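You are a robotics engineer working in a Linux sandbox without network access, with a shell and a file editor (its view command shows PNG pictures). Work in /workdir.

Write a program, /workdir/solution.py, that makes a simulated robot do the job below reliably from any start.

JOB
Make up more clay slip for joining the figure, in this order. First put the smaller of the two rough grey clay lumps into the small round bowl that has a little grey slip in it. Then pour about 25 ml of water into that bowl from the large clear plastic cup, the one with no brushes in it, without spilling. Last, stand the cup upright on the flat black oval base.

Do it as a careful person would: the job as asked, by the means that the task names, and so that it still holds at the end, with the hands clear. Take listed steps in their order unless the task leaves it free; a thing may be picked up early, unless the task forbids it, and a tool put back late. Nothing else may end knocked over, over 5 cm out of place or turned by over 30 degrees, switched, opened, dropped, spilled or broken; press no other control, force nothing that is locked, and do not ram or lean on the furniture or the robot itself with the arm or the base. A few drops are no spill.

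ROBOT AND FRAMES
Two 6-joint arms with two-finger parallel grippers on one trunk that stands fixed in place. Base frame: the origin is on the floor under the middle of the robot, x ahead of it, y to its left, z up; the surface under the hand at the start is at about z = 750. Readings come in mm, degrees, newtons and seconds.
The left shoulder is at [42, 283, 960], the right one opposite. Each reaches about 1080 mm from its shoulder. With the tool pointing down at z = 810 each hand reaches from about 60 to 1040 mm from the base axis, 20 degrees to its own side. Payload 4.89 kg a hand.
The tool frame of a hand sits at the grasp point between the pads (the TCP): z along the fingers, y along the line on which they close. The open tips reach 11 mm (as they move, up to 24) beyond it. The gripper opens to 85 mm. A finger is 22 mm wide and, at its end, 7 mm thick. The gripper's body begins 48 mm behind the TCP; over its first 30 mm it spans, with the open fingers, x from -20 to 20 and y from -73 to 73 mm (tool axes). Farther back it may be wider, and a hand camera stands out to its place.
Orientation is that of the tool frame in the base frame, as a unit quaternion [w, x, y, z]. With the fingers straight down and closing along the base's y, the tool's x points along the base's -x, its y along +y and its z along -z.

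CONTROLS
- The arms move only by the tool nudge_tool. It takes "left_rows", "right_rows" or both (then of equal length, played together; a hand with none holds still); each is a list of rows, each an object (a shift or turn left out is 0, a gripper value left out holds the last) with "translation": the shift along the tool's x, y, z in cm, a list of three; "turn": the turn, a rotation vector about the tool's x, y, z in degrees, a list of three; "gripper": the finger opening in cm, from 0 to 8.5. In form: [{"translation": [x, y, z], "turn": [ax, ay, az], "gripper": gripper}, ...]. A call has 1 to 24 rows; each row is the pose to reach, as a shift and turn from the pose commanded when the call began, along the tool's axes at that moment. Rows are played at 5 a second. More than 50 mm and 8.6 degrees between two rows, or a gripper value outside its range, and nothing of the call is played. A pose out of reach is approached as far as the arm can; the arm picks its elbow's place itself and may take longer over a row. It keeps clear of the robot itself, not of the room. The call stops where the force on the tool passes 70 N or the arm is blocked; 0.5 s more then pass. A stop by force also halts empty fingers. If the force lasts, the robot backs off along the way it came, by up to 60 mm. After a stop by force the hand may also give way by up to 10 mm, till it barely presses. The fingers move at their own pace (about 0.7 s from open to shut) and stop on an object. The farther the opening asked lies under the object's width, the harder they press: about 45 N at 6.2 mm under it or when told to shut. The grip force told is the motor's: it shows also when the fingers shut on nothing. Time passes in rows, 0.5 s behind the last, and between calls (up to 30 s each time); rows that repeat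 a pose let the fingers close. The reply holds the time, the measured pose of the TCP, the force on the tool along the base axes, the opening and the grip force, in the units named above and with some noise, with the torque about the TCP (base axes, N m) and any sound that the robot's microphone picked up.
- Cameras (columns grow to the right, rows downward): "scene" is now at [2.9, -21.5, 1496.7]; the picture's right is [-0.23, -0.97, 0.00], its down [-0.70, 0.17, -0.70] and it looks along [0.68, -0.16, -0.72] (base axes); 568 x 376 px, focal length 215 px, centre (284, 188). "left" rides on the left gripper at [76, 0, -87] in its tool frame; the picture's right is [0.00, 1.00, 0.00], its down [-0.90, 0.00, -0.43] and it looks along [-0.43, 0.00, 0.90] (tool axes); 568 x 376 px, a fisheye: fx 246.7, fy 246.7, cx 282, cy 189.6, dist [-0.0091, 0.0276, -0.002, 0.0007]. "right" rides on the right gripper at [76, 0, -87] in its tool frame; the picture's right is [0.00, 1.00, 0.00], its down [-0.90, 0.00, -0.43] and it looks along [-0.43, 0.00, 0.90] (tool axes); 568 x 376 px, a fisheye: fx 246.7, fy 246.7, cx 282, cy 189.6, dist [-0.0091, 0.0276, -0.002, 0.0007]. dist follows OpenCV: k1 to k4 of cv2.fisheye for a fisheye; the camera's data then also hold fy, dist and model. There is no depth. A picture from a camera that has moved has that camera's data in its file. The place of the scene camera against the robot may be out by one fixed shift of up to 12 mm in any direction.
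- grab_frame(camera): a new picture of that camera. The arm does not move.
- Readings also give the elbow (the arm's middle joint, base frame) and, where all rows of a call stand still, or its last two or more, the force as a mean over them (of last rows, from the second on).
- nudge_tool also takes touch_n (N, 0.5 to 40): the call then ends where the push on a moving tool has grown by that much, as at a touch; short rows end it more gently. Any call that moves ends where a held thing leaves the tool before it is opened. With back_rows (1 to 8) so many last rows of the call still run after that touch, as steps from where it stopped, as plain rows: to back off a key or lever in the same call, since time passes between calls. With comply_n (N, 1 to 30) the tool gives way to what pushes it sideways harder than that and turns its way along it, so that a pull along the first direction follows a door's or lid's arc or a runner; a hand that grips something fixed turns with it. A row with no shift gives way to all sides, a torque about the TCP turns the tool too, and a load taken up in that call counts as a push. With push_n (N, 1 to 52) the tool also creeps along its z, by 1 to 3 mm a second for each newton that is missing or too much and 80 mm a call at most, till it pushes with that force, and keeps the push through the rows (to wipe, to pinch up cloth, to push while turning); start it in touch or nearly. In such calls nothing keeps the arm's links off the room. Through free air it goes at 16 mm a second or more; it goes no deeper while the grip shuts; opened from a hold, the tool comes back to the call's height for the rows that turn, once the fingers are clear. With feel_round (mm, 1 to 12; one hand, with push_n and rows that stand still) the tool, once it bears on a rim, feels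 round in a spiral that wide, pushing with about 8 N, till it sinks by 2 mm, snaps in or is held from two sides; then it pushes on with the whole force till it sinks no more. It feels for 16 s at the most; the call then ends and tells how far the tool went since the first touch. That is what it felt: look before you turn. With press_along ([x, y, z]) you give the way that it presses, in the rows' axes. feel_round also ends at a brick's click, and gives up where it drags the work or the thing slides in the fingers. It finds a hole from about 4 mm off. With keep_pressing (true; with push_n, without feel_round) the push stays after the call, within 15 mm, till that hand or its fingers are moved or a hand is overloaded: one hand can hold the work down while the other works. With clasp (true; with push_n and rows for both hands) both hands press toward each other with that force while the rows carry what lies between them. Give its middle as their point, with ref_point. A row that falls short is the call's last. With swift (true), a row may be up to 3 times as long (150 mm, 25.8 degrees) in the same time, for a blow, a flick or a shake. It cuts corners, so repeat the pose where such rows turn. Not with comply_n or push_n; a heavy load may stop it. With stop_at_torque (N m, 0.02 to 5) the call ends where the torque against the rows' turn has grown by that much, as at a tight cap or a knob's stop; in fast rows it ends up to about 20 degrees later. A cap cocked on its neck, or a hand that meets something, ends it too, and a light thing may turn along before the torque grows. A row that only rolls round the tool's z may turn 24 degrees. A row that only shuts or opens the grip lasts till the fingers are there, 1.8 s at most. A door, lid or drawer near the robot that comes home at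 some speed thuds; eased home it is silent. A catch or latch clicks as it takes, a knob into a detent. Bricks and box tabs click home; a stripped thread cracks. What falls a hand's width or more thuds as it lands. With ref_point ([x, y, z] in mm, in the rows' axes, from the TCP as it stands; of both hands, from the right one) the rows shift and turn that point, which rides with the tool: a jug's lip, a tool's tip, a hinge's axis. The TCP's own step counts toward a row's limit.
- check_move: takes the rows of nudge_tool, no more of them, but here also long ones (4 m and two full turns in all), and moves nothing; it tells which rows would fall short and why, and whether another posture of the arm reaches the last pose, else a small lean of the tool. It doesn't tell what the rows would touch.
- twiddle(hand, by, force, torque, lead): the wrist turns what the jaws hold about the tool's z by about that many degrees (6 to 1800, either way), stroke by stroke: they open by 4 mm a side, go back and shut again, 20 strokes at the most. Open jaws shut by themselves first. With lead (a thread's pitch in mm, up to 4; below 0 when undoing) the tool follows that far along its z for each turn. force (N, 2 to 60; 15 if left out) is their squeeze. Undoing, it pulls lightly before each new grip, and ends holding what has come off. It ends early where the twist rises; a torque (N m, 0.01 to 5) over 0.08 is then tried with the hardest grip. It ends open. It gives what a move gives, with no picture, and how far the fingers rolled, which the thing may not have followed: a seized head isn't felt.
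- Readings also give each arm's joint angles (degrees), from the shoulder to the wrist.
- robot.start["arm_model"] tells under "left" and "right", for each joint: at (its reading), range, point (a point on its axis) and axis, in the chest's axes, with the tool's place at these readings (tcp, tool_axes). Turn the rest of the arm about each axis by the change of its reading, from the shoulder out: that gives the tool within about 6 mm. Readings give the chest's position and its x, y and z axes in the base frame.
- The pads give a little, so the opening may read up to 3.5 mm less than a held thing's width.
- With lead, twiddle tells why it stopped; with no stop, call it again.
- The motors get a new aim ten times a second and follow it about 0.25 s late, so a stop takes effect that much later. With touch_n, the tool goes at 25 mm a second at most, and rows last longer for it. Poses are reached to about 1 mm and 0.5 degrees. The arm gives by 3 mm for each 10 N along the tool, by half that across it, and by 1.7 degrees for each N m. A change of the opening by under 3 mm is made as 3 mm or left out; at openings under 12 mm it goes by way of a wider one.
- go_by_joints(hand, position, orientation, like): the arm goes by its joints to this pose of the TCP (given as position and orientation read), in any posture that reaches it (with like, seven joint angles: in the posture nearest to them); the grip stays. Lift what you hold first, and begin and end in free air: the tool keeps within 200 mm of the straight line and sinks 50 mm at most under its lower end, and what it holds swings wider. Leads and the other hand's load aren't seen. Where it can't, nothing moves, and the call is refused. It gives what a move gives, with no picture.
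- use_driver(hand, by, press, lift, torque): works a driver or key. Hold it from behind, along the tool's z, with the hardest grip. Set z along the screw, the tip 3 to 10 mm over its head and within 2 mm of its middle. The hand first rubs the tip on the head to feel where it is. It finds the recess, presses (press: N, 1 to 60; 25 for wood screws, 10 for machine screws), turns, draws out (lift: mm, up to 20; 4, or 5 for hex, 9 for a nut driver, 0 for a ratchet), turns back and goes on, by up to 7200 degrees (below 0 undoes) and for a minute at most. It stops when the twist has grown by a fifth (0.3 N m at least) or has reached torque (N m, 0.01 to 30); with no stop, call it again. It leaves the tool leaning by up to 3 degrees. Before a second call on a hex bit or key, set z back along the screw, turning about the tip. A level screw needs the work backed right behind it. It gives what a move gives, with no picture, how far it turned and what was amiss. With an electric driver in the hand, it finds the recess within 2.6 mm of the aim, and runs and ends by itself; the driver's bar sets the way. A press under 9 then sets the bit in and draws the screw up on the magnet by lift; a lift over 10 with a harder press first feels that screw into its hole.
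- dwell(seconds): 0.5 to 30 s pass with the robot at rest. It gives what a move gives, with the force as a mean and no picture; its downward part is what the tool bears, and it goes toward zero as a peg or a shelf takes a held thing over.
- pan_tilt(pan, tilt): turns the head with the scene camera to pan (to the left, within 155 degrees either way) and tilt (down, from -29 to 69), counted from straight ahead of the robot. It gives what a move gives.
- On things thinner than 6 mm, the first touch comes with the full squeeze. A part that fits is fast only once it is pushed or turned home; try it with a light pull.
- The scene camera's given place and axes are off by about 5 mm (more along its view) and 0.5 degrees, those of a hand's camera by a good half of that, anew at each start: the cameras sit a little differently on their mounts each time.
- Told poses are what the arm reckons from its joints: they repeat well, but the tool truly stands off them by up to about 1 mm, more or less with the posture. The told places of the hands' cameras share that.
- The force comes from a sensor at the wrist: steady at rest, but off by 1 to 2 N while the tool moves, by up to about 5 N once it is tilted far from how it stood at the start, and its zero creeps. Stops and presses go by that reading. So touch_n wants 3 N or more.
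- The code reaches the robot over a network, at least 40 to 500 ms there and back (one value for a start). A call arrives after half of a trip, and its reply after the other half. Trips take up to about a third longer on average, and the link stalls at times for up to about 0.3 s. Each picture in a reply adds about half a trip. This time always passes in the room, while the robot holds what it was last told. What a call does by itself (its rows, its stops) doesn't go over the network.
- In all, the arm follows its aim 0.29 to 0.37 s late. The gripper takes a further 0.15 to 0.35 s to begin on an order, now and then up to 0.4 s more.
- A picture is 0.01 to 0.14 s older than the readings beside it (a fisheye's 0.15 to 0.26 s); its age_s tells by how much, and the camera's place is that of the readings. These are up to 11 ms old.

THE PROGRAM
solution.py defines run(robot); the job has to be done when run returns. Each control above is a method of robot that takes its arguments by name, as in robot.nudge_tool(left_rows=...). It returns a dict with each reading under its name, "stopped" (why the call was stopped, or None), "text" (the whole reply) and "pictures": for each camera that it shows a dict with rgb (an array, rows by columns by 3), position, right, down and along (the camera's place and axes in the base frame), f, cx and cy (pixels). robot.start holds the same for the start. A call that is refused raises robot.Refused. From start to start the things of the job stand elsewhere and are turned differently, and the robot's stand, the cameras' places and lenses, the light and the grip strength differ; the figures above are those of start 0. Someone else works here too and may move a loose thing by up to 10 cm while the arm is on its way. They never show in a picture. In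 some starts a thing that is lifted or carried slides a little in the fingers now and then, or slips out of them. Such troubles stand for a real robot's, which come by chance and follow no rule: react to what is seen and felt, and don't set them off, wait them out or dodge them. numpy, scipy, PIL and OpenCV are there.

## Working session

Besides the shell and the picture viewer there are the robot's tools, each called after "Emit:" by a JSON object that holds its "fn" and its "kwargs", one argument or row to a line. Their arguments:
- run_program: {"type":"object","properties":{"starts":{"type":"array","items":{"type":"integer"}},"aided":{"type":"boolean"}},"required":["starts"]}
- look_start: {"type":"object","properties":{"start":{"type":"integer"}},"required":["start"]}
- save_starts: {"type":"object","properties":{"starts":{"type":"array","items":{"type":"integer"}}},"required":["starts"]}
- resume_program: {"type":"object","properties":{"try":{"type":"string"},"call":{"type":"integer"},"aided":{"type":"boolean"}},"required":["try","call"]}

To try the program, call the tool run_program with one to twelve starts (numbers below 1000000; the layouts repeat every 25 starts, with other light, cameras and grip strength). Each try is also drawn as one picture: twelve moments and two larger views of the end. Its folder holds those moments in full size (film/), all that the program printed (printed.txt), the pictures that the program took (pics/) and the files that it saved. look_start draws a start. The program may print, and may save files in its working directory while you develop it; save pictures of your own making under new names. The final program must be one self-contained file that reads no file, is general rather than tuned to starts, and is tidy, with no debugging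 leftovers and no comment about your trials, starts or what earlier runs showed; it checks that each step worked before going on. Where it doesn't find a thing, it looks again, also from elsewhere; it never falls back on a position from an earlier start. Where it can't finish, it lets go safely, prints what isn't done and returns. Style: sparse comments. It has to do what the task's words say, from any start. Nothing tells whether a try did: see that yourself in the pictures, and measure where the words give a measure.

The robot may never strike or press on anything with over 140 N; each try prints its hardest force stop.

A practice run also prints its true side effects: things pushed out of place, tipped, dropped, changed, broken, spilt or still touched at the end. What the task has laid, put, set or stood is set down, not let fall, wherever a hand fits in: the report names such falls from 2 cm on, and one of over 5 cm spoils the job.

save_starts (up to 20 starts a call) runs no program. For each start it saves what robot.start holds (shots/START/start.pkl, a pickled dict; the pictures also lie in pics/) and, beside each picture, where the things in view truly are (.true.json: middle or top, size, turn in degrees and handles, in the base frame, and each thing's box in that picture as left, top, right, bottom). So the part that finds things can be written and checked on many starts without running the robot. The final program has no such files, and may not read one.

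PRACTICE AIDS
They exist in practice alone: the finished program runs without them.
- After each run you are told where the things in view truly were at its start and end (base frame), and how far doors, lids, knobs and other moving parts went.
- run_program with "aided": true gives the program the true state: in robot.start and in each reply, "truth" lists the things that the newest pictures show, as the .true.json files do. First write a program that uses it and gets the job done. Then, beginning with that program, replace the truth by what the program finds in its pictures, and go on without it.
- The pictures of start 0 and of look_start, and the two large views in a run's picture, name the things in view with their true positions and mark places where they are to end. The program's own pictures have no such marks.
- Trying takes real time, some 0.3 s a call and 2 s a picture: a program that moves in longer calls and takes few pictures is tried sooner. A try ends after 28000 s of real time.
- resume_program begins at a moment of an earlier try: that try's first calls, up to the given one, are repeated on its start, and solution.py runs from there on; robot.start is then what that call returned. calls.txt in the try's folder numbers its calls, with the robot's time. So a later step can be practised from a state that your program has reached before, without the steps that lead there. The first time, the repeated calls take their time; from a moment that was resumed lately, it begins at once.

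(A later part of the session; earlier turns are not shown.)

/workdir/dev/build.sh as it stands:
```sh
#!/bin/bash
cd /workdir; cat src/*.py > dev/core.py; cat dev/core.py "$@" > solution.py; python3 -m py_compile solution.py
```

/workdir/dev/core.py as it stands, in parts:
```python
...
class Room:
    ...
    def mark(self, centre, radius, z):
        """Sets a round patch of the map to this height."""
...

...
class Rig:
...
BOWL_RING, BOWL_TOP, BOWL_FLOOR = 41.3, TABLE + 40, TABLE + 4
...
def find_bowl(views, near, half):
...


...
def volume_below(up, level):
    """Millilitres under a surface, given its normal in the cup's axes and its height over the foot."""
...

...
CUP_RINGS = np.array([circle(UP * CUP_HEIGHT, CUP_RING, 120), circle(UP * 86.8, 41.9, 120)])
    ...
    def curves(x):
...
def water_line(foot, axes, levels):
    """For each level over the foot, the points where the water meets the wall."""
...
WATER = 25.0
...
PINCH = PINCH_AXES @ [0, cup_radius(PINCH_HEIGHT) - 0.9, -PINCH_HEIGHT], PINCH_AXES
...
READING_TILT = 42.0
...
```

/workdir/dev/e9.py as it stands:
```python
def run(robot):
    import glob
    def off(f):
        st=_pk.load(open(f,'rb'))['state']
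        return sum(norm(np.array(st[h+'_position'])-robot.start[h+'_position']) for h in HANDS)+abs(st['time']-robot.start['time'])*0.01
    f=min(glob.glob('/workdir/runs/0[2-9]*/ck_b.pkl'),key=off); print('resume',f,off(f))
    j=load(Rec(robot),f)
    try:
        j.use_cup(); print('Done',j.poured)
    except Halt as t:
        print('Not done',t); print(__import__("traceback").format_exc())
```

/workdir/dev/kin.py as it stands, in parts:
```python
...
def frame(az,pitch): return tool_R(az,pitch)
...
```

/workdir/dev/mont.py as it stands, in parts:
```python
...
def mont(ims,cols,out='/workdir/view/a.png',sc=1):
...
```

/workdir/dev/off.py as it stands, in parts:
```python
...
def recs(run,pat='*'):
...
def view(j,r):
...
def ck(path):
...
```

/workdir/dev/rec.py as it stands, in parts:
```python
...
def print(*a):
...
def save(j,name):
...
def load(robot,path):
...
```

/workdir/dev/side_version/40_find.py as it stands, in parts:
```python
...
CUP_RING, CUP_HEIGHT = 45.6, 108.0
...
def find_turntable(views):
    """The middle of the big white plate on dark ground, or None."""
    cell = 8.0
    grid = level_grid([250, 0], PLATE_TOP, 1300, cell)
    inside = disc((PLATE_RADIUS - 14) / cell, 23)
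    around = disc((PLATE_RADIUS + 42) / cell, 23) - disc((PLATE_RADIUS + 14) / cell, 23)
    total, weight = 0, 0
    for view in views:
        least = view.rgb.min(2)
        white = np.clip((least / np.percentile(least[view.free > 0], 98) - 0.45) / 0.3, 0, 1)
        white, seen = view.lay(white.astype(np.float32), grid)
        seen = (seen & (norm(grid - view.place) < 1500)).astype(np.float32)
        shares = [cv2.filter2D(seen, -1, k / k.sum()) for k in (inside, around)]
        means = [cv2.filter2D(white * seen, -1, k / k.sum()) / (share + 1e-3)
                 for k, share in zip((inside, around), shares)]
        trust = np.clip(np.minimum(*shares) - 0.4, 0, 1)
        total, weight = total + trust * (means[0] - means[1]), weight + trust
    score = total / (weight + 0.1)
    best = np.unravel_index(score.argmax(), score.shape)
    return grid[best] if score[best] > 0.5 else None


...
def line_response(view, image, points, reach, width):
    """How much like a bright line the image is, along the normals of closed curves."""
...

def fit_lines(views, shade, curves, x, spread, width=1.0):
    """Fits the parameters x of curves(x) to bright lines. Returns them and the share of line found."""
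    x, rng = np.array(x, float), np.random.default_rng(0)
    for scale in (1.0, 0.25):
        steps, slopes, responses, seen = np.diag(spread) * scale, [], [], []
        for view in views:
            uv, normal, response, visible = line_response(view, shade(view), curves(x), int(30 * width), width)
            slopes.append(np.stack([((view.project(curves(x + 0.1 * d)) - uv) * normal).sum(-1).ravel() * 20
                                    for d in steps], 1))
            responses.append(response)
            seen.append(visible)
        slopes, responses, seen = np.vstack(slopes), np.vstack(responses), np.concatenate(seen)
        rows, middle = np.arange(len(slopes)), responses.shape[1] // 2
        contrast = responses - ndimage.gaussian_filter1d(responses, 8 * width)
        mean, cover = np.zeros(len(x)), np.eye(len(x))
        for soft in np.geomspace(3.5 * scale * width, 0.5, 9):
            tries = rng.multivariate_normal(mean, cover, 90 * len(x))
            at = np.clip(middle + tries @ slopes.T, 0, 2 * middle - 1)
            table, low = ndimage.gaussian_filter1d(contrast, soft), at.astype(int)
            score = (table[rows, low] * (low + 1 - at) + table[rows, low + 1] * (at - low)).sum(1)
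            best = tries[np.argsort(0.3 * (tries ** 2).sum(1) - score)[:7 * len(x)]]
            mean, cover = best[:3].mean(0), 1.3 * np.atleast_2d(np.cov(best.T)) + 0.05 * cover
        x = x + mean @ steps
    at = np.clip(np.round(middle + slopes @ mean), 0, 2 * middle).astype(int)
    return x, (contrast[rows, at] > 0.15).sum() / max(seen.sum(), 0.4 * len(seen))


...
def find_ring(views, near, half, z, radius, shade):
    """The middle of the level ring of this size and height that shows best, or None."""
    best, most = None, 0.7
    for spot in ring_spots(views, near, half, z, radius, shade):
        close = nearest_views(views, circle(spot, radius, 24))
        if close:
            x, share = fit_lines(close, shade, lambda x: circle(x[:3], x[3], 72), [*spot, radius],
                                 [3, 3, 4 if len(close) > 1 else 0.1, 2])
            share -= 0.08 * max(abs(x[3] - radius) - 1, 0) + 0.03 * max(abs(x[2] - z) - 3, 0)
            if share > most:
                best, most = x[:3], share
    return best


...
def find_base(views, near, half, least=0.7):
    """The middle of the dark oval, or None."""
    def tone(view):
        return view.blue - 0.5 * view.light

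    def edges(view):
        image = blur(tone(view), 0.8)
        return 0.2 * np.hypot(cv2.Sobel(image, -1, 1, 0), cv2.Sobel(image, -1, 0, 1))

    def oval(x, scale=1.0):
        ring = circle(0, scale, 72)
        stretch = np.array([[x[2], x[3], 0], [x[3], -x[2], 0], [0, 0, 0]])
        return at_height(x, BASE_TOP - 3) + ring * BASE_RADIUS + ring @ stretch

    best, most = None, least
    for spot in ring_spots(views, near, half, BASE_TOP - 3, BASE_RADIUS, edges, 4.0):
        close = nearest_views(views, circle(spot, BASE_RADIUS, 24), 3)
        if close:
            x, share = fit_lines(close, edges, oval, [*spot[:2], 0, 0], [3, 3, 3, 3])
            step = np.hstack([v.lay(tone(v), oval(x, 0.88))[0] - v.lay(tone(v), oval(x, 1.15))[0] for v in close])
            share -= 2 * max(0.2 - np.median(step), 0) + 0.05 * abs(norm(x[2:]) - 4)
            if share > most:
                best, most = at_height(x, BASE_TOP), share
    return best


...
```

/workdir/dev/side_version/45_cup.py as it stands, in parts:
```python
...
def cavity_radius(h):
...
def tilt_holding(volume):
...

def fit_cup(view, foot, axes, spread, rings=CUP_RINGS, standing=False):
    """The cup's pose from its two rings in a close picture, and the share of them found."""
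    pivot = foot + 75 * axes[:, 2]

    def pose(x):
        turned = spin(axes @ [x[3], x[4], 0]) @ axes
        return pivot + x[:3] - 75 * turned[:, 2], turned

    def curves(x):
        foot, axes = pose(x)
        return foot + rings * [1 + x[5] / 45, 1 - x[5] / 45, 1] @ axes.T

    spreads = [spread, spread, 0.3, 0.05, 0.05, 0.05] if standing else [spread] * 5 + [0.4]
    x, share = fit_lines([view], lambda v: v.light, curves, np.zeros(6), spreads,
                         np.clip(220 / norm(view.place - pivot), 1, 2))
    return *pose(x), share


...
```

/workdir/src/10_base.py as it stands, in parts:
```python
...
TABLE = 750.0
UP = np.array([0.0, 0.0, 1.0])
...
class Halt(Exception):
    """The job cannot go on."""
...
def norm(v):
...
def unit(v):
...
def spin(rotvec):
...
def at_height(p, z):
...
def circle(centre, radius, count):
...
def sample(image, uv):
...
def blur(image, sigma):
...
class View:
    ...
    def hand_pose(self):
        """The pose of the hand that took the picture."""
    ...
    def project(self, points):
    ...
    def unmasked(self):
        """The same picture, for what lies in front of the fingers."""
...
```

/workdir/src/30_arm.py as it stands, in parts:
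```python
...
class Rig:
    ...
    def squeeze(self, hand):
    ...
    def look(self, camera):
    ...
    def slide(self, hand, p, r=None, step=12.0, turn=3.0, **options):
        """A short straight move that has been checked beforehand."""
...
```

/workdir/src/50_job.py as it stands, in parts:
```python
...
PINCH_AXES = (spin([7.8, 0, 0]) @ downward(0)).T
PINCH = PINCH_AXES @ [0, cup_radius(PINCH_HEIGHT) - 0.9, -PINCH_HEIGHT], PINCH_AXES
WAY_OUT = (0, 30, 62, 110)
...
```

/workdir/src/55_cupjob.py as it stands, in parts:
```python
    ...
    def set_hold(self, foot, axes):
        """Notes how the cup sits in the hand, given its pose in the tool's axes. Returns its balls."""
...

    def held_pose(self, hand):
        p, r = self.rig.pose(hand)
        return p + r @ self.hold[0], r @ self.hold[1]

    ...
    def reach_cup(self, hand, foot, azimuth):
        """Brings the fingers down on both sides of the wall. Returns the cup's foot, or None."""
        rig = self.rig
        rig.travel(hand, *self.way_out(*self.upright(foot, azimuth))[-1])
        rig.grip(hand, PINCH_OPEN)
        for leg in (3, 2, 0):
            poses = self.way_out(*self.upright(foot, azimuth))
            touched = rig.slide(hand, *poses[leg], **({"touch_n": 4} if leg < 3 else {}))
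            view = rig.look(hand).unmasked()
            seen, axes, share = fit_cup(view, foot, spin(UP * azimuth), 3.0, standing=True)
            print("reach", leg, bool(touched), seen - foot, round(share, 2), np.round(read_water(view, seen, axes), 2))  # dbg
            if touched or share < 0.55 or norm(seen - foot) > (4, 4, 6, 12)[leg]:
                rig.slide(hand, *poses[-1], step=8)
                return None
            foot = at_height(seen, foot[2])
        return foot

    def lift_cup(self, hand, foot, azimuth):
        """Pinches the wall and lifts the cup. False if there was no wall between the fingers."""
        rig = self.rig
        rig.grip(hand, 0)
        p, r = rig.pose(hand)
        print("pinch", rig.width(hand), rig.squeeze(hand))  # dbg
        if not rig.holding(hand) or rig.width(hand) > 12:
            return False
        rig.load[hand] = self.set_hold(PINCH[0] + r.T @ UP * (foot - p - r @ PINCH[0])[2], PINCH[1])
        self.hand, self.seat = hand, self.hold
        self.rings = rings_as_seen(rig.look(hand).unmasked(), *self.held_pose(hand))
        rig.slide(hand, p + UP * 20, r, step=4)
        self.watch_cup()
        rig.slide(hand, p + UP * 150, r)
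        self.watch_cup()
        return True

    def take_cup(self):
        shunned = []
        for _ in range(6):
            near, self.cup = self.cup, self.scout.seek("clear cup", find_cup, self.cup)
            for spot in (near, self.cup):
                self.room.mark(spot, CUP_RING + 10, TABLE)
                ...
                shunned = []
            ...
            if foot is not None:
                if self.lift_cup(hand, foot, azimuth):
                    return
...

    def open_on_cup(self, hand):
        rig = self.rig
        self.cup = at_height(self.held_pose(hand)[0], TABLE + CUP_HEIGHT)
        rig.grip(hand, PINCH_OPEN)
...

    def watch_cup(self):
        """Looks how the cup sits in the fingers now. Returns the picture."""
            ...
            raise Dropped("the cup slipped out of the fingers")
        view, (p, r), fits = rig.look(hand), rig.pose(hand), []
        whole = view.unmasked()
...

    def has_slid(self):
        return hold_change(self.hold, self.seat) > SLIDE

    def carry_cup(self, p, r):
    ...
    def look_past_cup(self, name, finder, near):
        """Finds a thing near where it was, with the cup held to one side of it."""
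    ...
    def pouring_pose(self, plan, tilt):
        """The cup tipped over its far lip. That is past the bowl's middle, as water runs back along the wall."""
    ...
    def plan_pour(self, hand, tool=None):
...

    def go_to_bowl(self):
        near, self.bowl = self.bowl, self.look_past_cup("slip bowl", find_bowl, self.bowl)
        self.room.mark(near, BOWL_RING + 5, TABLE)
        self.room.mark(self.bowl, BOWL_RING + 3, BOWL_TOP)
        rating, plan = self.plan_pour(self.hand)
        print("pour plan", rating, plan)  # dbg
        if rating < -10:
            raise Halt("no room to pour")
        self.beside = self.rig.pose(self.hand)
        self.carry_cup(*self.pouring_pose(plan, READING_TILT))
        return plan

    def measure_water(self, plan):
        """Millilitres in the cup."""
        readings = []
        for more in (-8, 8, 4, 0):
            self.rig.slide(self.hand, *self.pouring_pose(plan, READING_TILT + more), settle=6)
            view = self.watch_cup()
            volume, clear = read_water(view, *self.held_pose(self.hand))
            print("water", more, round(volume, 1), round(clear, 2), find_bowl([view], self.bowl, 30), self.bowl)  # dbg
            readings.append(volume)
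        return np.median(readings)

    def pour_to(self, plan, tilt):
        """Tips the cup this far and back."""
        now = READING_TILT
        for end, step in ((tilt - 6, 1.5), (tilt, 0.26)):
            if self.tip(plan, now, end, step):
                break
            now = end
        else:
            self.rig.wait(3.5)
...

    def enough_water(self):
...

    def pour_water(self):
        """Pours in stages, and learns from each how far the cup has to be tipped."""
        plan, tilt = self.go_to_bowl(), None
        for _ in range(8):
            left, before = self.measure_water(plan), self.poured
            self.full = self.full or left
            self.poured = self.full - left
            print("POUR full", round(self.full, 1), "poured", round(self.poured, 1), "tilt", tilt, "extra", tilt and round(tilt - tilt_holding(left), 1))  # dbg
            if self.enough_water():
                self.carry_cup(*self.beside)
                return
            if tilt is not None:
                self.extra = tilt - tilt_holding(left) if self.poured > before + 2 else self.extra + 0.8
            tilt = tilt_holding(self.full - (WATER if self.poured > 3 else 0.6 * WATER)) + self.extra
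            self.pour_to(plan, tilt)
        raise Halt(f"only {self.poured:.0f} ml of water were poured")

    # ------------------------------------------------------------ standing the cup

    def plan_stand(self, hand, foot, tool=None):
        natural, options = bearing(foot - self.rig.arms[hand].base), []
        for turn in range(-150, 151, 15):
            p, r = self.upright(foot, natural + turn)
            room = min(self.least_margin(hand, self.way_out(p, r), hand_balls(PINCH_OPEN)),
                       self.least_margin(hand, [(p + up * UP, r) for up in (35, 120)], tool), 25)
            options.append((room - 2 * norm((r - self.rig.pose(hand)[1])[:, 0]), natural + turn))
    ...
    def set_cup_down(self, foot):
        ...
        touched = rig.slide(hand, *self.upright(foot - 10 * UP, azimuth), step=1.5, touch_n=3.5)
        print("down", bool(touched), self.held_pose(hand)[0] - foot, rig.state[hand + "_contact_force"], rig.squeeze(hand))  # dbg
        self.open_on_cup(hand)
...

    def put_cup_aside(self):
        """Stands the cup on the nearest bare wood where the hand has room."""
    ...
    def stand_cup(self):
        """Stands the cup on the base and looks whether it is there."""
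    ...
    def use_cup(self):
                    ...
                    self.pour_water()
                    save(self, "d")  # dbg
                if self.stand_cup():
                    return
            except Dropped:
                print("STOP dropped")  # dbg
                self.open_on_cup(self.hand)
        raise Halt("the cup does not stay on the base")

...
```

```bash
cd /workdir && python3 - <<'EOF'
p='src/40_find.py'; s=open(p).read()
s=s.replace('''def fit_lines(views, shade, curves, x, spread, width=1.0):
    """Fits the parameters x of curves(x) to bright lines. Returns them and the share of line found."""''','''def fit_lines(traces, x, spread, width=1.0):
    """Fits x so that in each (view, image, curves) the curves(x) lie on bright lines.

    Returns x and the share of line found."""''')
s=s.replace('''        for view in views:
            uv, normal, response, visible = line_response(view, shade(view), curves(x), int(30 * width), width)''','''        for view, image, curves in traces:
            uv, normal, response, visible = line_response(view, image, curves(x), int(30 * width), width)''')
s=s.replace('''            x, share = fit_lines(close, shade, lambda x: circle(x[:3], x[3], 72), [*spot, radius],
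                                 [3, 3, 4 if len(close) > 1 else 0.1, 2])''','''            traces = [(view, shade(view), lambda x: circle(x[:3], x[3], 72)) for view in close]
            x, share = fit_lines(traces, [*spot, radius], [3, 3, 4 if len(close) > 1 else 0.1, 2])''')
s=s.replace('fit_lines(close, edges, oval, [*spot[:2], 0, 0]','fit_lines([(v, edges(v), oval) for v in close], [*spot[:2], 0, 0]')
open(p,'w').write(s)
EOF
bash dev/build.sh dev/rec.py; cd dev; cat > t29.py <<'EOF'
from off import *
def posed(foot,axes,pivot,frame):
    def pose(x):
        turn=spin(frame@[x[3],x[4],0])
        return pivot+frame@x[:3]+turn@(foot-pivot),turn@axes
    return pose
def rings(pose):
    def c(x):
        f,a=pose(x); return f+CUP_RINGS@a.T
    return c
def wimg(v): return v.blue-K*v.light
def scan(view,foot,axes,sig):
    levels=np.arange(-25,95,0.2)
    points,h=water_line(foot,axes,levels)
    eye,local=(view.place-foot)@axes,(points-foot)@axes
    mouth=local+(eye-local)*((CUP_HEIGHT-h)/(eye[2]-h))[...,None]
    uv=view.project(points)
    seen=(norm(mouth[...,:2])<CUP_RING-2.5)&(h>3)&(h<CUP_HEIGHT-6)&(sample(view.free,uv)>0.99)
    normal=unit(np.roll(uv,-1,1)-np.roll(uv,1,1))[...,::-1]*[1,-1]
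    image=blur(wimg(view),sig); d=2+1.3*sig
    line=sample(image,uv)-np.maximum(sample(image,uv+d*normal),sample(image,uv-d*normal))
    score=(np.tanh(line/0.03).clip(-0.2)*seen).sum(1)/(seen.sum(1)+12)
    best=ndimage.gaussian_filter1d(score,1.5).argmax()
    return levels[best],score[best]
def mouth_only(v,foot,axes):
    m=np.zeros(v.free.shape,np.uint8); cv2.fillPoly(m,[v.project(foot+circle(UP*CUP_HEIGHT,CUP_RING-2,48)@axes.T).round().astype(np.int32)],1)
    w=copy.copy(v); w.free=v.free*m; return w
if __name__=='__main__':
  K=float(sys.argv[1]); ims=[]
  for run,ckp,pat in (('033_start0','023_start0','*_cup-*'),('031_start0','023_start0','*watch*'),('032_start5','029_start5','*watch*')):
    j=ck(ckp+'/ck_b'); R=recs(run,pat)
    if run[:3]=='033': R=R[3:]
    for i,rec in enumerate(R):
        v=view(j,rec).unmasked(); p,r=v.hand_pose(); foot,axes=p+r@PINCH[0],r@PINCH[1]
        pose=posed(foot,axes,p,r)
        x,sh=fit_lines([(v,v.light,rings(pose))],np.zeros(5),[1.5,1.5,2,1,1.5],2); f,a=pose(x)
        l0,c0=scan(v,f,a,1.5)
        def wl(x):
            f,a=pose(x); return water_line(f,a,x[5:])[0]
        w=mouth_only(v,f,a)
        y,sh2=fit_lines([(v,v.light,rings(pose)),(w,wimg(v),wl),(w,wimg(v),wl)],[*x,l0],[.7,.7,.7,.7,.7,1.5],1.5); f2,a2=pose(y)
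        l1,c1=scan(v,f2,a2,0.8)
        print(rec['name'][:4],round(np.degrees(np.arccos(a[2,2]))),x,round(sh,2),np.round([volume_below(a[2],l0),c0],2),y[:5],np.round([volume_below(a2[2],y[5]),volume_below(a2[2],l1),c1],2))
        if (run[:3]=='033' and i in(0,5,7)) or (run[:3]=='032' and i==6):
            im=cv2.resize(v.rgb[125:325,260:480,::-1].astype(np.uint8),None,fx=3,fy=3,interpolation=cv2.INTER_CUBIC)
            for u in v.project(np.vstack([rings(pose)(y).reshape(-1,3),wl(y)[0],f2+circle(0,30,60)@a2.T])): cv2.circle(im,tuple(((u+0.5-[260,125])*3).astype(int)),1,(0,0,255),-1)
            ims.append(im)
  mont(ims,2)
EOF
python3 t29.py 0.15
```

```text
v008 1 [ 0.39 -1.29 -0.63 -0.88 -0.14] 0.74 [90.28  0.62] [ 0.47 -1.48 -1.3  -0.74 -0.59] [90.21 89.61  0.62]
v009 1 [ 0.36 -1.35 -0.52 -0.66  0.1 ] 0.75 [91.63  0.56] [ 0.44 -1.48 -0.93 -0.88 -0.17] [91.42 90.29  0.6 ]
v010 1 [ 0.47 -1.48 -1.63 -0.34 -0.98] 0.75 [85.59  0.58] [ 0.68 -1.55 -1.86 -0.33 -0.57] [90.65 88.93  0.58]
v011 1 [ 0.51 -1.62 -0.33 -0.96  0.4 ] 0.75 [89.59  0.49] [ 0.35 -1.59 -0.75 -0.7   0.37] [94.03 91.61  0.47]
v012 33 [ 0.33 -1.52 -0.32 -1.06  0.44] 0.77 [89.65  0.36] [ 0.26 -1.68 -1.99 -0.14 -0.84] [89.54 87.8   0.57]
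v013 48 [ 0.39 -1.48 -0.14 -1.06  0.36] 0.81 [92.19  0.27] [ 0.04 -1.62 -0.68 -0.83 -0.92] [89.63 88.87  0.59]
v014 45 [ 0.31 -1.52 -0.48 -0.9   0.08] 0.8 [89.81  0.48] [ 0.12 -1.58 -1.18 -0.41 -0.89] [89.37 88.13  0.62]
v015 40 [ 0.23 -1.33  0.12 -1.16  0.24] 0.76 [90.46  0.39] [ 0.11 -1.57 -1.47 -0.45 -1.17] [88.92 87.45  0.64]
v001 1 [-0.14 -1.52 -0.49 -0.63 -0.6 ] 0.75 [89.61  0.56] [ 0.03 -1.59 -0.89 -0.69 -0.64] [90.65 90.29  0.56]
v002 1 [-0.12 -1.39 -0.05 -0.92 -0.3 ] 0.74 [89.61  0.57] [-0.1  -1.46 -0.65 -0.9  -1.04] [89.07 87.61  0.56]
v003 1 [ 0.01 -1.48 -0.84 -0.67 -0.79] 0.73 [86.25  0.53] [ 0.16 -1.63 -1.41 -0.35 -0.83] [90.98 88.93  0.54]
v004 1 [ 0.02 -1.54 -1.39 -0.32 -1.19] 0.75 [86.92  0.43] [ 0.14 -1.58 -1.07 -0.83 -1.01] [87.88 87.6   0.48]
v005 19 [ 0.09 -1.68 -1.43 -0.15 -0.94] 0.8 [84.9   0.37] [ 0.29 -1.64 -1.46 -0.37 -0.73] [89.32 86.47  0.38]
v006 20 [-0.04 -1.49 -0.32 -0.82 -0.29] 0.77 [91.53  0.45] [-0.04 -1.56 -0.76 -0.58 -0.39] [93.48 92.33  0.59]
v007 44 [ 0.16 -1.67 -0.32 -0.94  0.1 ] 0.78 [91.52  0.3 ] [-0.08 -1.69 -0.79 -0.47 -1.31] [90.74 89.79  0.51]
v008 2 [ 0.29 -1.88 -3.11  0.66 -2.01] 0.78 [87.64  0.37] [ 0.39 -1.63 -2.05  0.03 -0.85] [89.69 88.93  0.51]
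v009 1 [-0.07 -1.52 -0.89 -0.67 -0.94] 0.72 [87.59  0.49] [ 0.05 -1.5  -1.16 -0.93 -1.21] [87.1  86.26  0.52]
v010 2 [ 0.11 -1.57 -1.69  0.02 -1.33] 0.81 [85.61  0.56] [ 0.34 -1.63 -1.83 -0.09 -0.9 ] [91.06 88.27  0.56]
v001 1 [ 0.47 -1.01 -0.25 -1.21  0.07] 0.79 [90.94  0.53] [ 0.56 -1.22 -0.6  -0.87 -0.1 ] [93.86 92.99  0.59]
v002 1 [ 0.28 -0.91 -0.17 -1.09 -0.36] 0.75 [89.61  0.54] [ 0.41 -1.14 -0.8  -0.83 -0.76] [90.94 89.61  0.58]
v003 2 [ 0.21 -0.99  0.06 -1.27 -0.03] 0.75 [87.62  0.55] [ 0.57 -1.19 -0.62 -0.86 -0.31] [92.55 90.29  0.54]
v004 0 [ 0.56 -0.97 -0.23 -0.75  0.11] 0.77 [94.33  0.37] [ 0.69 -1.21 -0.9  -0.47  0.01] [96.62 95.    0.47]
v005 20 [ 0.56 -1.09 -0.75 -0.84 -0.27] 0.78 [85.97  0.45] [ 0.63 -1.12 -1.04 -0.65 -0.5 ] [90.65 87.92  0.47]
v006 21 [-0.06 -1.92 -3.29 -0.16 -0.7 ] 0.76 [91.04  0.54] [-0.22 -1.58 -2.92 -0.44 -0.61] [93.07 91.69  0.64]
v007 45 [-0.11 -1.82 -3.63  0.01 -1.45] 0.81 [84.36  0.58] [-0.05 -1.77 -3.62  0.05 -1.56] [86.76 85.41  0.6 ]
v008 2 [-0.12 -1.81 -3.88  0.03 -1.68] 0.77 [87.64  0.5 ] [-0.11 -1.43 -2.88 -0.6  -1.17] [88.7  88.29  0.57]
v009 1 [-0.5  -1.22 -2.32 -0.79 -1.54] 0.7 [86.94  0.56] [-0.38 -1.25 -2.28 -1.12 -1.34] [87.48 86.94  0.58]
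v010 2 [-0.26 -1.56 -3.63  0.24 -1.78] 0.79 [84.95  0.52] [ 0.01 -1.58 -3.39 -0.07 -1.07] [90.35 88.26  0.58]
```

View /workdir/view/a.png

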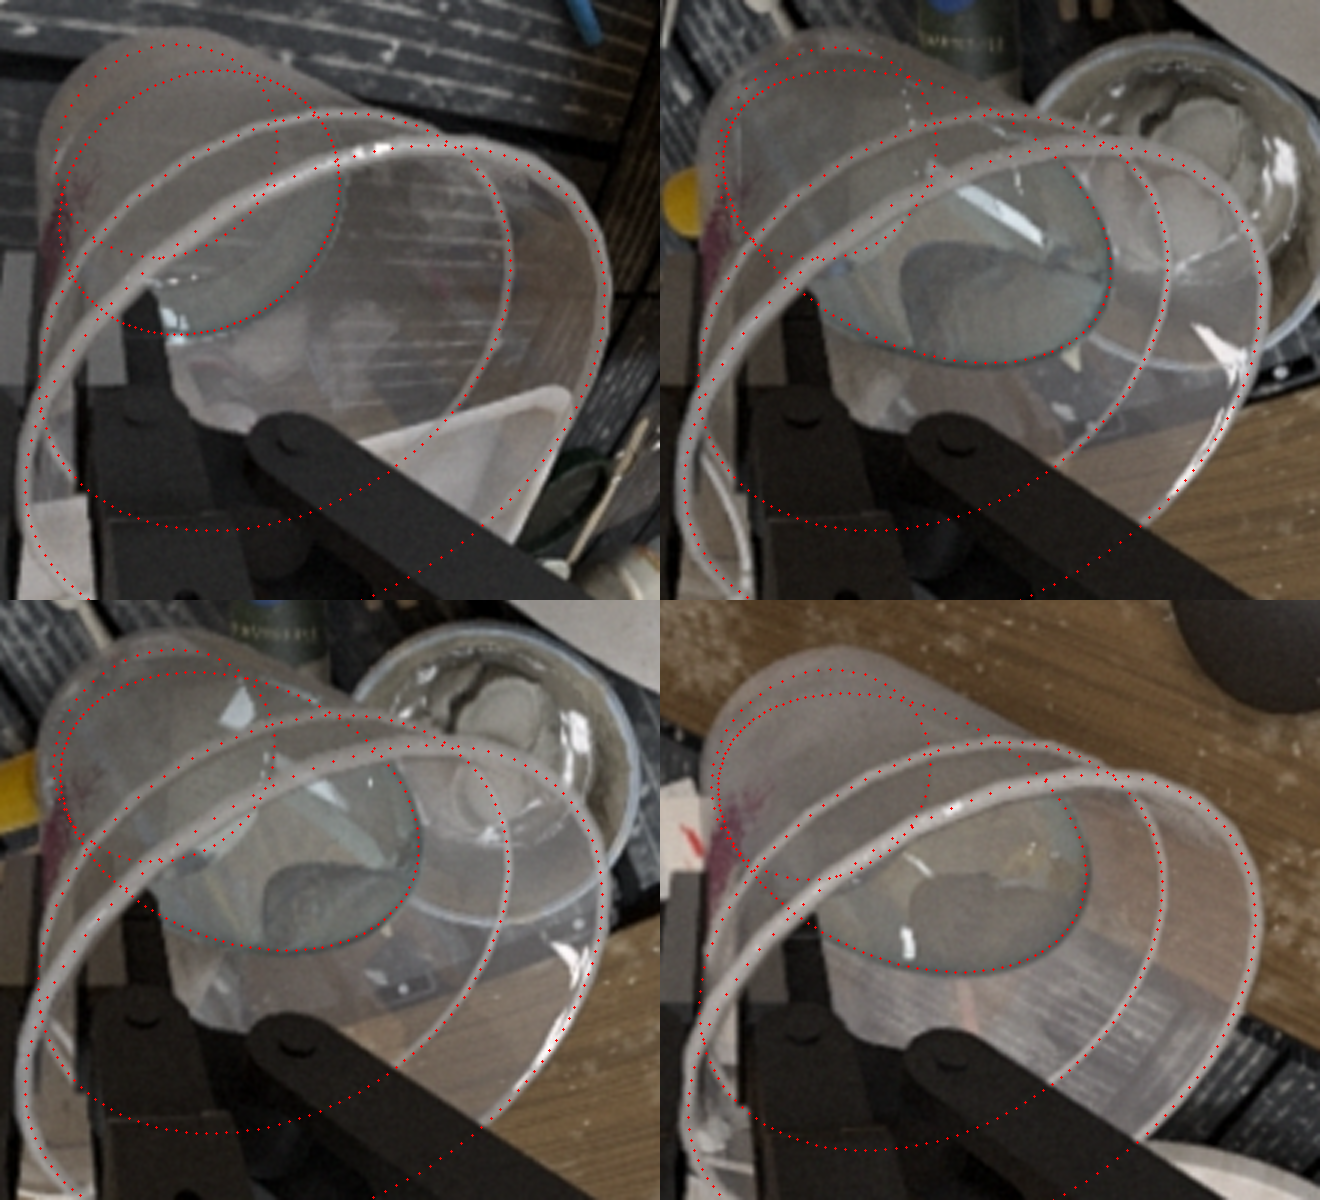

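```bash
cd /workdir && python3 - <<'EOF'
p='src/45_cup.py'; s=open(p).read()
i=s.index('def fit_cup')
s=s[:i]+'''def moved(foot, axes, frame, x):
    """The cup's pose after a shift x[:3] along the frame's axes and a turn x[3:5] about two of them."""
    pivot, turn = frame[0], spin(frame[1] @ [x[3], x[4], 0])
    return pivot + frame[1] @ x[:3] + turn @ (foot - pivot), turn @ axes


def ring_trace(view, foot, axes, frame, rings):
    def curves(x):
        place, turned = moved(foot, axes, frame, x)
        return place + rings @ turned.T

    return view, view.light, curves


def fit_cup(view, foot, axes, frame, spread, rings=CUP_RINGS):
    """The cup's pose from its two rings in a close picture, and the share of them found."""
    width = np.clip(220 / norm(view.place - foot - 75 * axes[:, 2]), 1, 2)
    x, share = fit_lines([ring_trace(view, foot, axes, frame, rings)], np.zeros(5), spread, width)
    return *moved(foot, axes, frame, x), share


def rings_as_seen(view, foot, axes):
    """Where the rings appear to lie, in the axes of a held cup whose pose is known."""
    seeming = fit_cup(view, foot, axes, view.hand_pose(), [1.5, 1.5, 1.5, 1, 1])
    if seeming[2] < 0.6 or hold_change(seeming, (foot, axes)) > 8:
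        return CUP_RINGS
    return (seeming[0] + CUP_RINGS @ seeming[1].T - foot) @ axes


def hold_change(a, b):
    """How far the foot or the mouth lies apart in these two poses of the cup."""
    return max(norm(a[0] - b[0] + h * (a[1] - b[1])[:, 2]) for h in (0, CUP_HEIGHT))


def water_line(foot, axes, levels):
    """For each level over the foot, the points where the water meets the wall."""
    up, ring = axes[2], circle(0, 1.0, 120)
    slope = cavity_radius(1) - cavity_radius(0)
    h = (levels[:, None] - cavity_radius(0) * ring @ up) / (up[2] + slope * ring @ up)
    return foot + (ring * cavity_radius(h)[..., None] + UP * h[..., None]) @ axes.T, h


def scan_levels(view, image, foot, axes, sigma):
    """The level whose water line shows best in the image, and how clearly."""
    levels = np.arange(-25, 95, 0.2)
    points, h = water_line(foot, axes, levels)
    uv = view.project(points)
    seen = (sample(view.free, uv) > 0.99) & (h > 3) & (h.max(1, keepdims=True) < CUP_HEIGHT - 4)
    aside = (2 + 1.3 * sigma) * unit(np.roll(uv, -1, 1) - np.roll(uv, 1, 1))[..., ::-1] * [1, -1]
    image = blur(image, sigma)
    line = sample(image, uv) - np.maximum(sample(image, uv + aside), sample(image, uv - aside))
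    score = (np.tanh(line / 0.03).clip(-0.2) * seen).sum(1) / (seen.sum(1) + 12)
    best = ndimage.gaussian_filter1d(score, 1.5).argmax()
    return levels[best], score[best]


def read_water(view, foot, axes):
    """Millilitres in the held cup by the water's dark bluish edge, and how clear that is."""
    frame, image = view.hand_pose(), view.blue - 0.15 * view.light
    foot, axes, _ = fit_cup(view, foot, axes, frame, [1.5, 1.5, 2, 1, 1.5])
    mouth = copy.copy(view)
    outline = view.project(foot + circle(UP * CUP_HEIGHT, CUP_RING - 2, 48) @ axes.T)
    mouth.free = view.free * cv2.fillPoly(np.zeros_like(view.free), [np.round(outline).astype(np.int32)], 1)
    edge = mouth, image, lambda x: water_line(*moved(foot, axes, frame, x), x[5:])[0]
    level = scan_levels(mouth, image, foot, axes, 1.5)[0]
    x, _ = fit_lines([ring_trace(view, foot, axes, frame, CUP_RINGS), edge, edge],
                     [0, 0, 0, 0, 0, level], [0.7] * 5 + [1.5], 1.5)
    foot, axes = moved(foot, axes, frame, x)
    level, clear = scan_levels(mouth, image, foot, axes, 0.8)
    return volume_below(axes[2], (level + x[5]) / 2), clear * (abs(level - x[5]) < 1.5)
'''
open(p,'w').write(s)

p='src/55_cupjob.py'; s=open(p).read()
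s=s.replace('''    def held_pose(self, hand):
        p, r = self.rig.pose(hand)
        return''','''    def held_pose(self, p, r):
        return''')
s=s.replace('''            seen, axes, share = fit_cup(view, foot, spin(UP * azimuth), 3.0, standing=True)
            print("reach", leg, bool(touched), seen - foot, round(share, 2), np.round(read_water(view, seen, axes), 2))  # dbg''','''            seen, _, share = fit_cup(view, foot, np.eye(3), (foot, np.eye(3)), [3, 3, 0.3, 0.05, 0.05])
            print("reach", leg, bool(touched), seen - foot, round(share, 2), standing(view, seen))  # dbg''')
s=s.replace('''        self.rings = rings_as_seen(rig.look(hand).unmasked(), *self.held_pose(hand))
''','''        view = rig.look(hand).unmasked()
        self.rings = rings_as_seen(view, *self.held_pose(*view.hand_pose()))
''')
s=s.replace('def lift_cup(self, hand, foot, azimuth)','def lift_cup(self, hand, foot)').replace('self.lift_cup(hand, foot, azimuth)','self.lift_cup(hand, foot)')
s=s.replace('at_height(self.held_pose(hand)[0], TABLE + CUP_HEIGHT)','at_height(self.held_pose(*rig.pose(hand))[0], TABLE + CUP_HEIGHT)')
i=s.index('        view, (p, r), fits = rig.look'); j=s.index('    def has_slid')
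s=s[:i]+'''        view, fits = rig.look(hand), []
        whole, (p, r) = view.unmasked(), view.hand_pose()
        for spread in (2.0, 5.0, 9.0):
            pose = self.held_pose(p, r)
            for scale in (spread, 1.5):
                *pose, share = fit_cup(whole, *pose, (p, r), scale * np.array([0.4, 0.1, 1, 0.05, 0.7]), self.rings)
            fits.append((share, *pose))
            if share > 0.68:
                break
        share, foot, axes = max(fits, key=lambda fit: fit[0])
        hold = (foot - p) @ r, r.T @ axes
        print("  watch", len(fits), round(share, 2), (hold[0] + 95 * hold[1][:, 2]).round(1), (hold[1][:, 2] * 57.3).round(1)[:2], round(hold_change(hold, self.hold), 1), rig.width(hand), rig.squeeze(hand))  # dbg
        if share > 0.55 and hold_change(hold, self.hold) > 3.5:
            rig.load[hand] = self.set_hold(*hold)
        return view

'''+s[j:]
i=s.index('    def go_to_bowl'); j=s.index('    def pour_to')
s=s[:i]+'''    def go_to_bowl(self):
        """Looks where the bowl is now and brings the cup over it, tipped part way. Returns the plan."""
        near, self.bowl = self.bowl, self.look_past_cup("slip bowl", find_bowl, self.bowl)
        self.room.mark(near, BOWL_RING + 5, TABLE)
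        self.room.mark(self.bowl, BOWL_RING + 3, BOWL_TOP)
        rating, plan = self.plan_pour(self.hand)
        print("pour plan", rating, plan)  # dbg
        if rating < -10:
            raise Halt("no room to pour")
        self.beside = self.rig.pose(self.hand)
        self.carry_cup(*self.pouring_pose(plan, READING_TILT))
        return plan

    def measure_water(self, plan):
        """Millilitres in the cup (None if unclear), and whether the bowl was seen in its place."""
        readings, in_place = [], False
        for more in (0, 6, 3, 9, -3):
            self.rig.slide(self.hand, *self.pouring_pose(plan, READING_TILT + more), settle=6)
            view = self.watch_cup()
            volume, clear = read_water(view.unmasked(), *self.held_pose(*view.hand_pose()))
            bowl = find_bowl([view], self.bowl, 30)
            print("water", more, round(volume, 1), round(clear, 2), bowl, self.bowl)  # dbg
            if bowl is not None:
                in_place = norm((bowl - self.bowl)[:2]) < 6
            if clear > 0.3:
                readings.append(volume)
            if self.has_slid() or len(readings) >= 2 and np.diff(np.sort(readings)).min() < 1.2:
                break
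        return np.median(readings) if readings else None, in_place

'''+s[j:]
i=s.index('    def pour_water'); j=s.index('    # ------------------------------------------------------------ standing')
s=s[:i]+'''    def pour_water(self):
        """Pours in stages, and learns from each how far the cup has to be tipped."""
        plan, tilt, sure = self.go_to_bowl(), None, False
        for _ in range(10):
            (left, in_place), before = self.measure_water(plan), self.poured
            if left is None:
                break
            self.full = self.full or left
            self.poured = self.full - left
            print("POUR full", round(self.full, 1), "poured", round(self.poured, 1), "tilt", tilt, "extra", tilt and round(tilt - tilt_holding(left), 1))  # dbg
            if tilt is not None:
                self.extra = tilt - tilt_holding(left) if self.poured > before + 2 else self.extra + 0.6
            if self.enough_water() or self.has_slid():
                break
            if in_place or sure:
                tilt = tilt_holding(self.full - (WATER if self.poured > 3 else 0.6 * WATER)) + self.extra
                self.pour_to(plan, tilt)
                sure = False
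            else:
                self.carry_cup(*self.beside)
                near, plan, tilt = self.bowl, self.go_to_bowl(), None
                sure = norm((self.bowl - near)[:2]) < 5
        self.carry_cup(*self.beside)

'''+s[j:]
s=s.replace('self.held_pose(hand)[0] - foot, rig.state','self.held_pose(*rig.pose(hand))[0] - foot, rig.state')
s=re.sub(r'        view = rig.look\(hand\).unmasked\(\); seen, axes.*\n','''        view = rig.look(hand).unmasked(); seen, _, share = fit_cup(view, foot, np.eye(3), (foot, np.eye(3)), [3, 3, 0.3, 0.05, 0.05]); print("left", seen - foot, share, standing(view, seen))  # dbg\n''',s) if (re:=__import__('re')) else s
s=s.replace('''                    save(self, "d")  # dbg
                if self.stand_cup():
                    return
''','''                    save(self, "d")  # dbg
                if not self.enough_water():
                    self.put_cup_aside()
                elif self.stand_cup():
                    return
''').replace('raise Halt("the cup does not stay on the base")','raise Halt("the work with the cup failed time and again")')
open(p,'w').write(s)
p='dev/rec.py'; s=open(p).read()
s+='''
def standing(view,foot):
    m=copy.copy(view); m.free=view.free*cv2.fillPoly(np.zeros_like(view.free),[np.round(view.project(foot+circle(UP*CUP_HEIGHT,CUP_RING-2,48))).astype(np.int32)],1)
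    l,c=scan_levels(m,view.blue-0.15*view.light,foot,np.eye(3),0.8)
    return np.round([volume_below(UP,l),c],2)
'''
open(p,'w').write(s)
EOF
bash dev/build.sh dev/rec.py dev/e9.py
```

```text
(no output)
```

Emit:
{"fn": "resume_program", "kwargs": {
  "try": "023_start0",
  "call": 53
}}

```text
start 0: the program ran to its end; ended at 275 s after 72 calls; force stops 0; side effects: none; picture: runs/034_start0/film.png
truly, at the start (base frame, mm): small clay lump middle [732.0, 72.0, 820.0]; slip bowl middle [693.0, 276.0, 770.0], turned -90.0 degrees; clear water cup middle [880.0, -148.0, 804.0], turned -142.0 degrees; black oval base middle [499.0, -181.0, 754.0], turned -27.0 degrees; spray button middle [735.0, -141.0, 876.0], slid to -0.0 (shut 0.0, open 6.0); cream plastic smoother middle [672.0, 340.0, 751.0], turned -6.0 degrees; clay-crusted tub middle [700.0, 426.0, 812.0], turned -50.0 degrees; small spray bottle middle [735.0, -141.0, 807.0], turned -90.0 degrees; small split ring middle [713.0, -358.0, 799.0], turned -90.0 degrees; big clay lump middle [802.0, 157.0, 821.0]; clay rabbit charm middle [749.0, -328.0, 809.0], turned -118.0 degrees; turntable plate middle [786.0, 115.0, 804.0], turned to -0.0 degrees (shut 0.0, open 360.0); blue paint tube middle [748.0, 322.0, 761.0], turned -36.0 degrees; grey wooden stick middle [775.0, 272.0, 754.0], turned -26.0 degrees; paint-stained tissue middle [738.0, -228.0, 751.0], its own corners [[638.0, -237.0, 750.0], [673.0, -305.0, 751.0], [838.0, -220.0, 751.0], [804.0, -152.0, 751.0]], 100% lying open; grey tissue middle [752.0, -243.0, 750.0], its own corners [[643.0, -273.0, 750.0], [697.0, -342.0, 750.0], [861.0, -213.0, 750.0], [806.0, -144.0, 750.0]], 100% lying open
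truly, at the end (base frame, mm): small clay lump middle [697.0, 276.0, 764.0]; slip bowl middle [694.0, 277.0, 770.0], turned -90.0 degrees; clear water cup middle [496.0, -181.0, 813.0], turned 103.0 degrees; black oval base middle [499.0, -181.0, 754.0], turned -27.0 degrees; small spray bottle middle [735.0, -141.0, 807.0], turned -90.0 degrees; clay rabbit charm middle [749.0, -328.0, 809.0], turned -118.0 degrees; small split ring middle [713.0, -358.0, 799.0], turned -90.0 degrees; paint-stained tissue middle [738.0, -228.0, 751.0], its own corners [[638.0, -237.0, 750.0], [673.0, -305.0, 751.0], [838.0, -220.0, 751.0], [804.0, -152.0, 751.0]], 100% lying open; pink smoothing stick middle [719.0, -55.0, 752.0], turned -149.0 degrees; grey tissue middle [752.0, -243.0, 750.0], its own corners [[643.0, -273.0, 750.0], [697.0, -342.0, 750.0], [861.0, -213.0, 750.0], [806.0, -144.0, 750.0]], 100% lying open; clay cat charm middle [790.0, -354.0, 809.0], turned -85.0 degrees; clay bear charm middle [842.0, -355.0, 808.0], turned -77.0 degrees; white drying plate middle [794.0, -407.0, 802.0], turned -90.0 degrees; paint-stained foam tray middle [772.0, -462.0, 821.0], turned -94.0 degrees; grey plastic dish middle [794.0, -407.0, 780.0], turned -90.0 degrees; blue plastic dish middle [794.0, -407.0, 772.0], turned -90.0 degrees
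truly, parts that move: spray button slides from 0 (shut) to 6 (open) mm: -0 at the start, -0 to -0 on the way, -0 at the end; turntable plate turns from 0 (shut) to 360 (open) degrees: -0 at the start, -0.4 to -0 on the way, -0.4 at the end
POUR full 88.4 poured 0.0 tilt None extra None
POUR full 88.4 poured 17.5 tilt 66.04 extra -0.4
POUR full 88.4 poured 26.4 tilt 67.18 extra -0.6
END [ 498.5  -181.06  759.  ] [ 495.86 -180.52  867.58] [ 498.64 -180.82  759.  ]
Done 26.38
```

```bash
cd /workdir && cat runs/034_start0/log.txt
```

```text
0 resume /workdir/runs/023_start0/ck_b.pkl 0.6
126 grasp 11.9 right 8 [-86. -35.]
135 reach 3 False [0.52 0.12 0.27] 0.96 [88.25  0.61]
138 reach 2 False [-0.14 -0.22  0.86] 0.89 [90.25  0.59]
142 reach 0 False [0.35 0.42 1.19] 0.79 [93.67  0.39]
145 pinch 6.1 43.4
148   watch 1 0.78 [-0.  41.6 -2.9] [0.5 7.8] 0.9 6.1 43.5
152   watch 1 0.73 [-0.1 41.6 -2.8] [0.7 7.9] 1.2 6.1 43.4
152 checkpoint c 23
165   watch 1 0.77 [-0.1 41.5 -2.5] [-0.3  7.8] 0.5 6.1 43.2
165 past slip bowl [693.22 277.   790.  ] [692.39 277.27 790.  ]
165 pour plan 6.86 ((127.79293247440977), 90, 12)
174   watch 1 0.8 [-0.1 41.4 -3. ] [0.5 7.9] 1.1 6.1 43.2
174 water 0 88.4 0.58 [692.28 276.74 790.  ] [692.39 277.27 790.  ]
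177   watch 1 0.82 [-0.1 41.4 -2.8] [0.1 7.8] 0.5 6.1 43.5
177 water 6 88.4 0.57 [691.79 276.85 790.  ] [692.39 277.27 790.  ]
177 POUR full 88.4 poured 0.0 tilt None extra None
198   watch 1 0.8 [-0.1 41.4 -2.8] [0.1 7.8] 0.5 6.1 43.7
198 water 0 71.4 0.55 [692.11 276.33 790.  ] [692.39 277.27 790.  ]
201   watch 1 0.82 [-0.1 41.5 -3. ] [0.4 7.8] 0.8 6.1 43.7
201 water 6 70.3 0.61 [691.74 276.37 790.  ] [692.39 277.27 790.  ]
201 POUR full 88.4 poured 17.5 tilt 66.04 extra -0.4
223   watch 1 0.79 [-0.2 41.5 -2.9] [0.2 7.8] 0.6 6.1 43.8
223 water 0 62.6 0.57 [692.12 276.3  790.  ] [692.39 277.27 790.  ]
226   watch 1 0.82 [-0.2 41.4 -3. ] [0.7 7.9] 1.4 6.1 43.9
226 water 6 61.4 0.61 [691.63 276.3  790.  ] [692.39 277.27 790.  ]
226 POUR full 88.4 poured 26.4 tilt 67.18 extra -0.6
232 checkpoint d 53
246   watch 3 0.62 [-0.3 41.6 -3.1] [1.5 7.8] 2.8 6.1 43.7
246 past oval base [ 498.02 -178.93  759.  ] [ 498.5  -181.06  759.  ]
246 stand [ 498.5  -181.06  759.  ] 24.78 -106.41
249   watch 1 0.8 [-0.3 41.5 -2.3] [0.  7.8] 0.5 6.1 44.1
255 down True [ 0.27 -0.07  0.26] [-0.4, -0.4, 0.4] 43.7
261 left [-2.17 -0.3   0.23] 0.96 [59.74  0.41]
274 END [ 498.5  -181.06  759.  ] [ 495.86 -180.52  867.58] [ 498.64 -180.82  759.  ]
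274 Done 26.38
```

View /workdir/runs/034_start0/film.png

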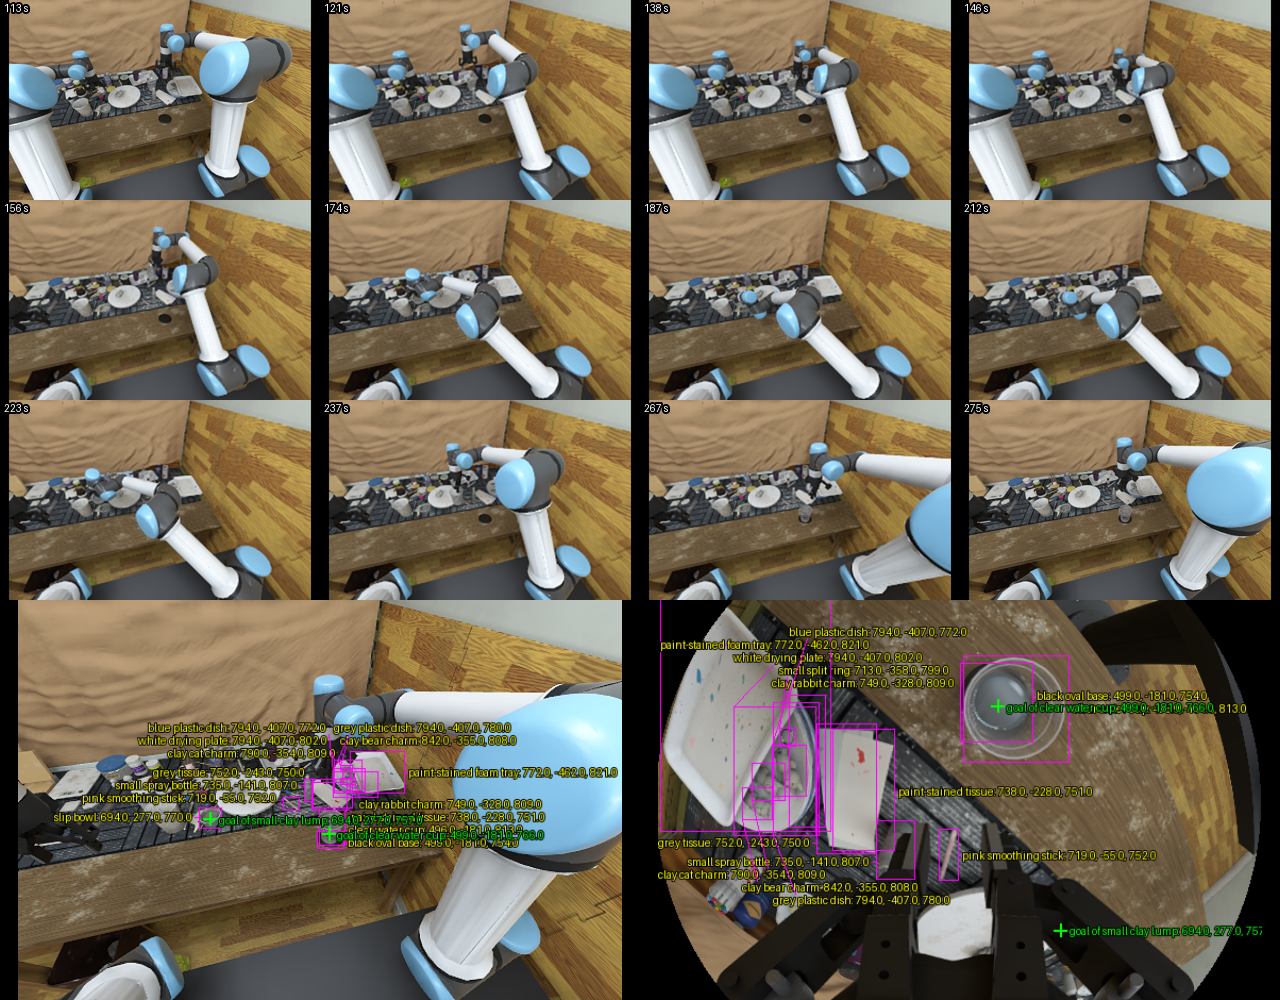

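```bash
cd /workdir && sed -i 's/cup_radius(PINCH_HEIGHT) - 0.9/cup_radius(PINCH_HEIGHT) - 2.4/' src/50_job.py && bash dev/build.sh dev/rec.py
```

```text
(no output)
```

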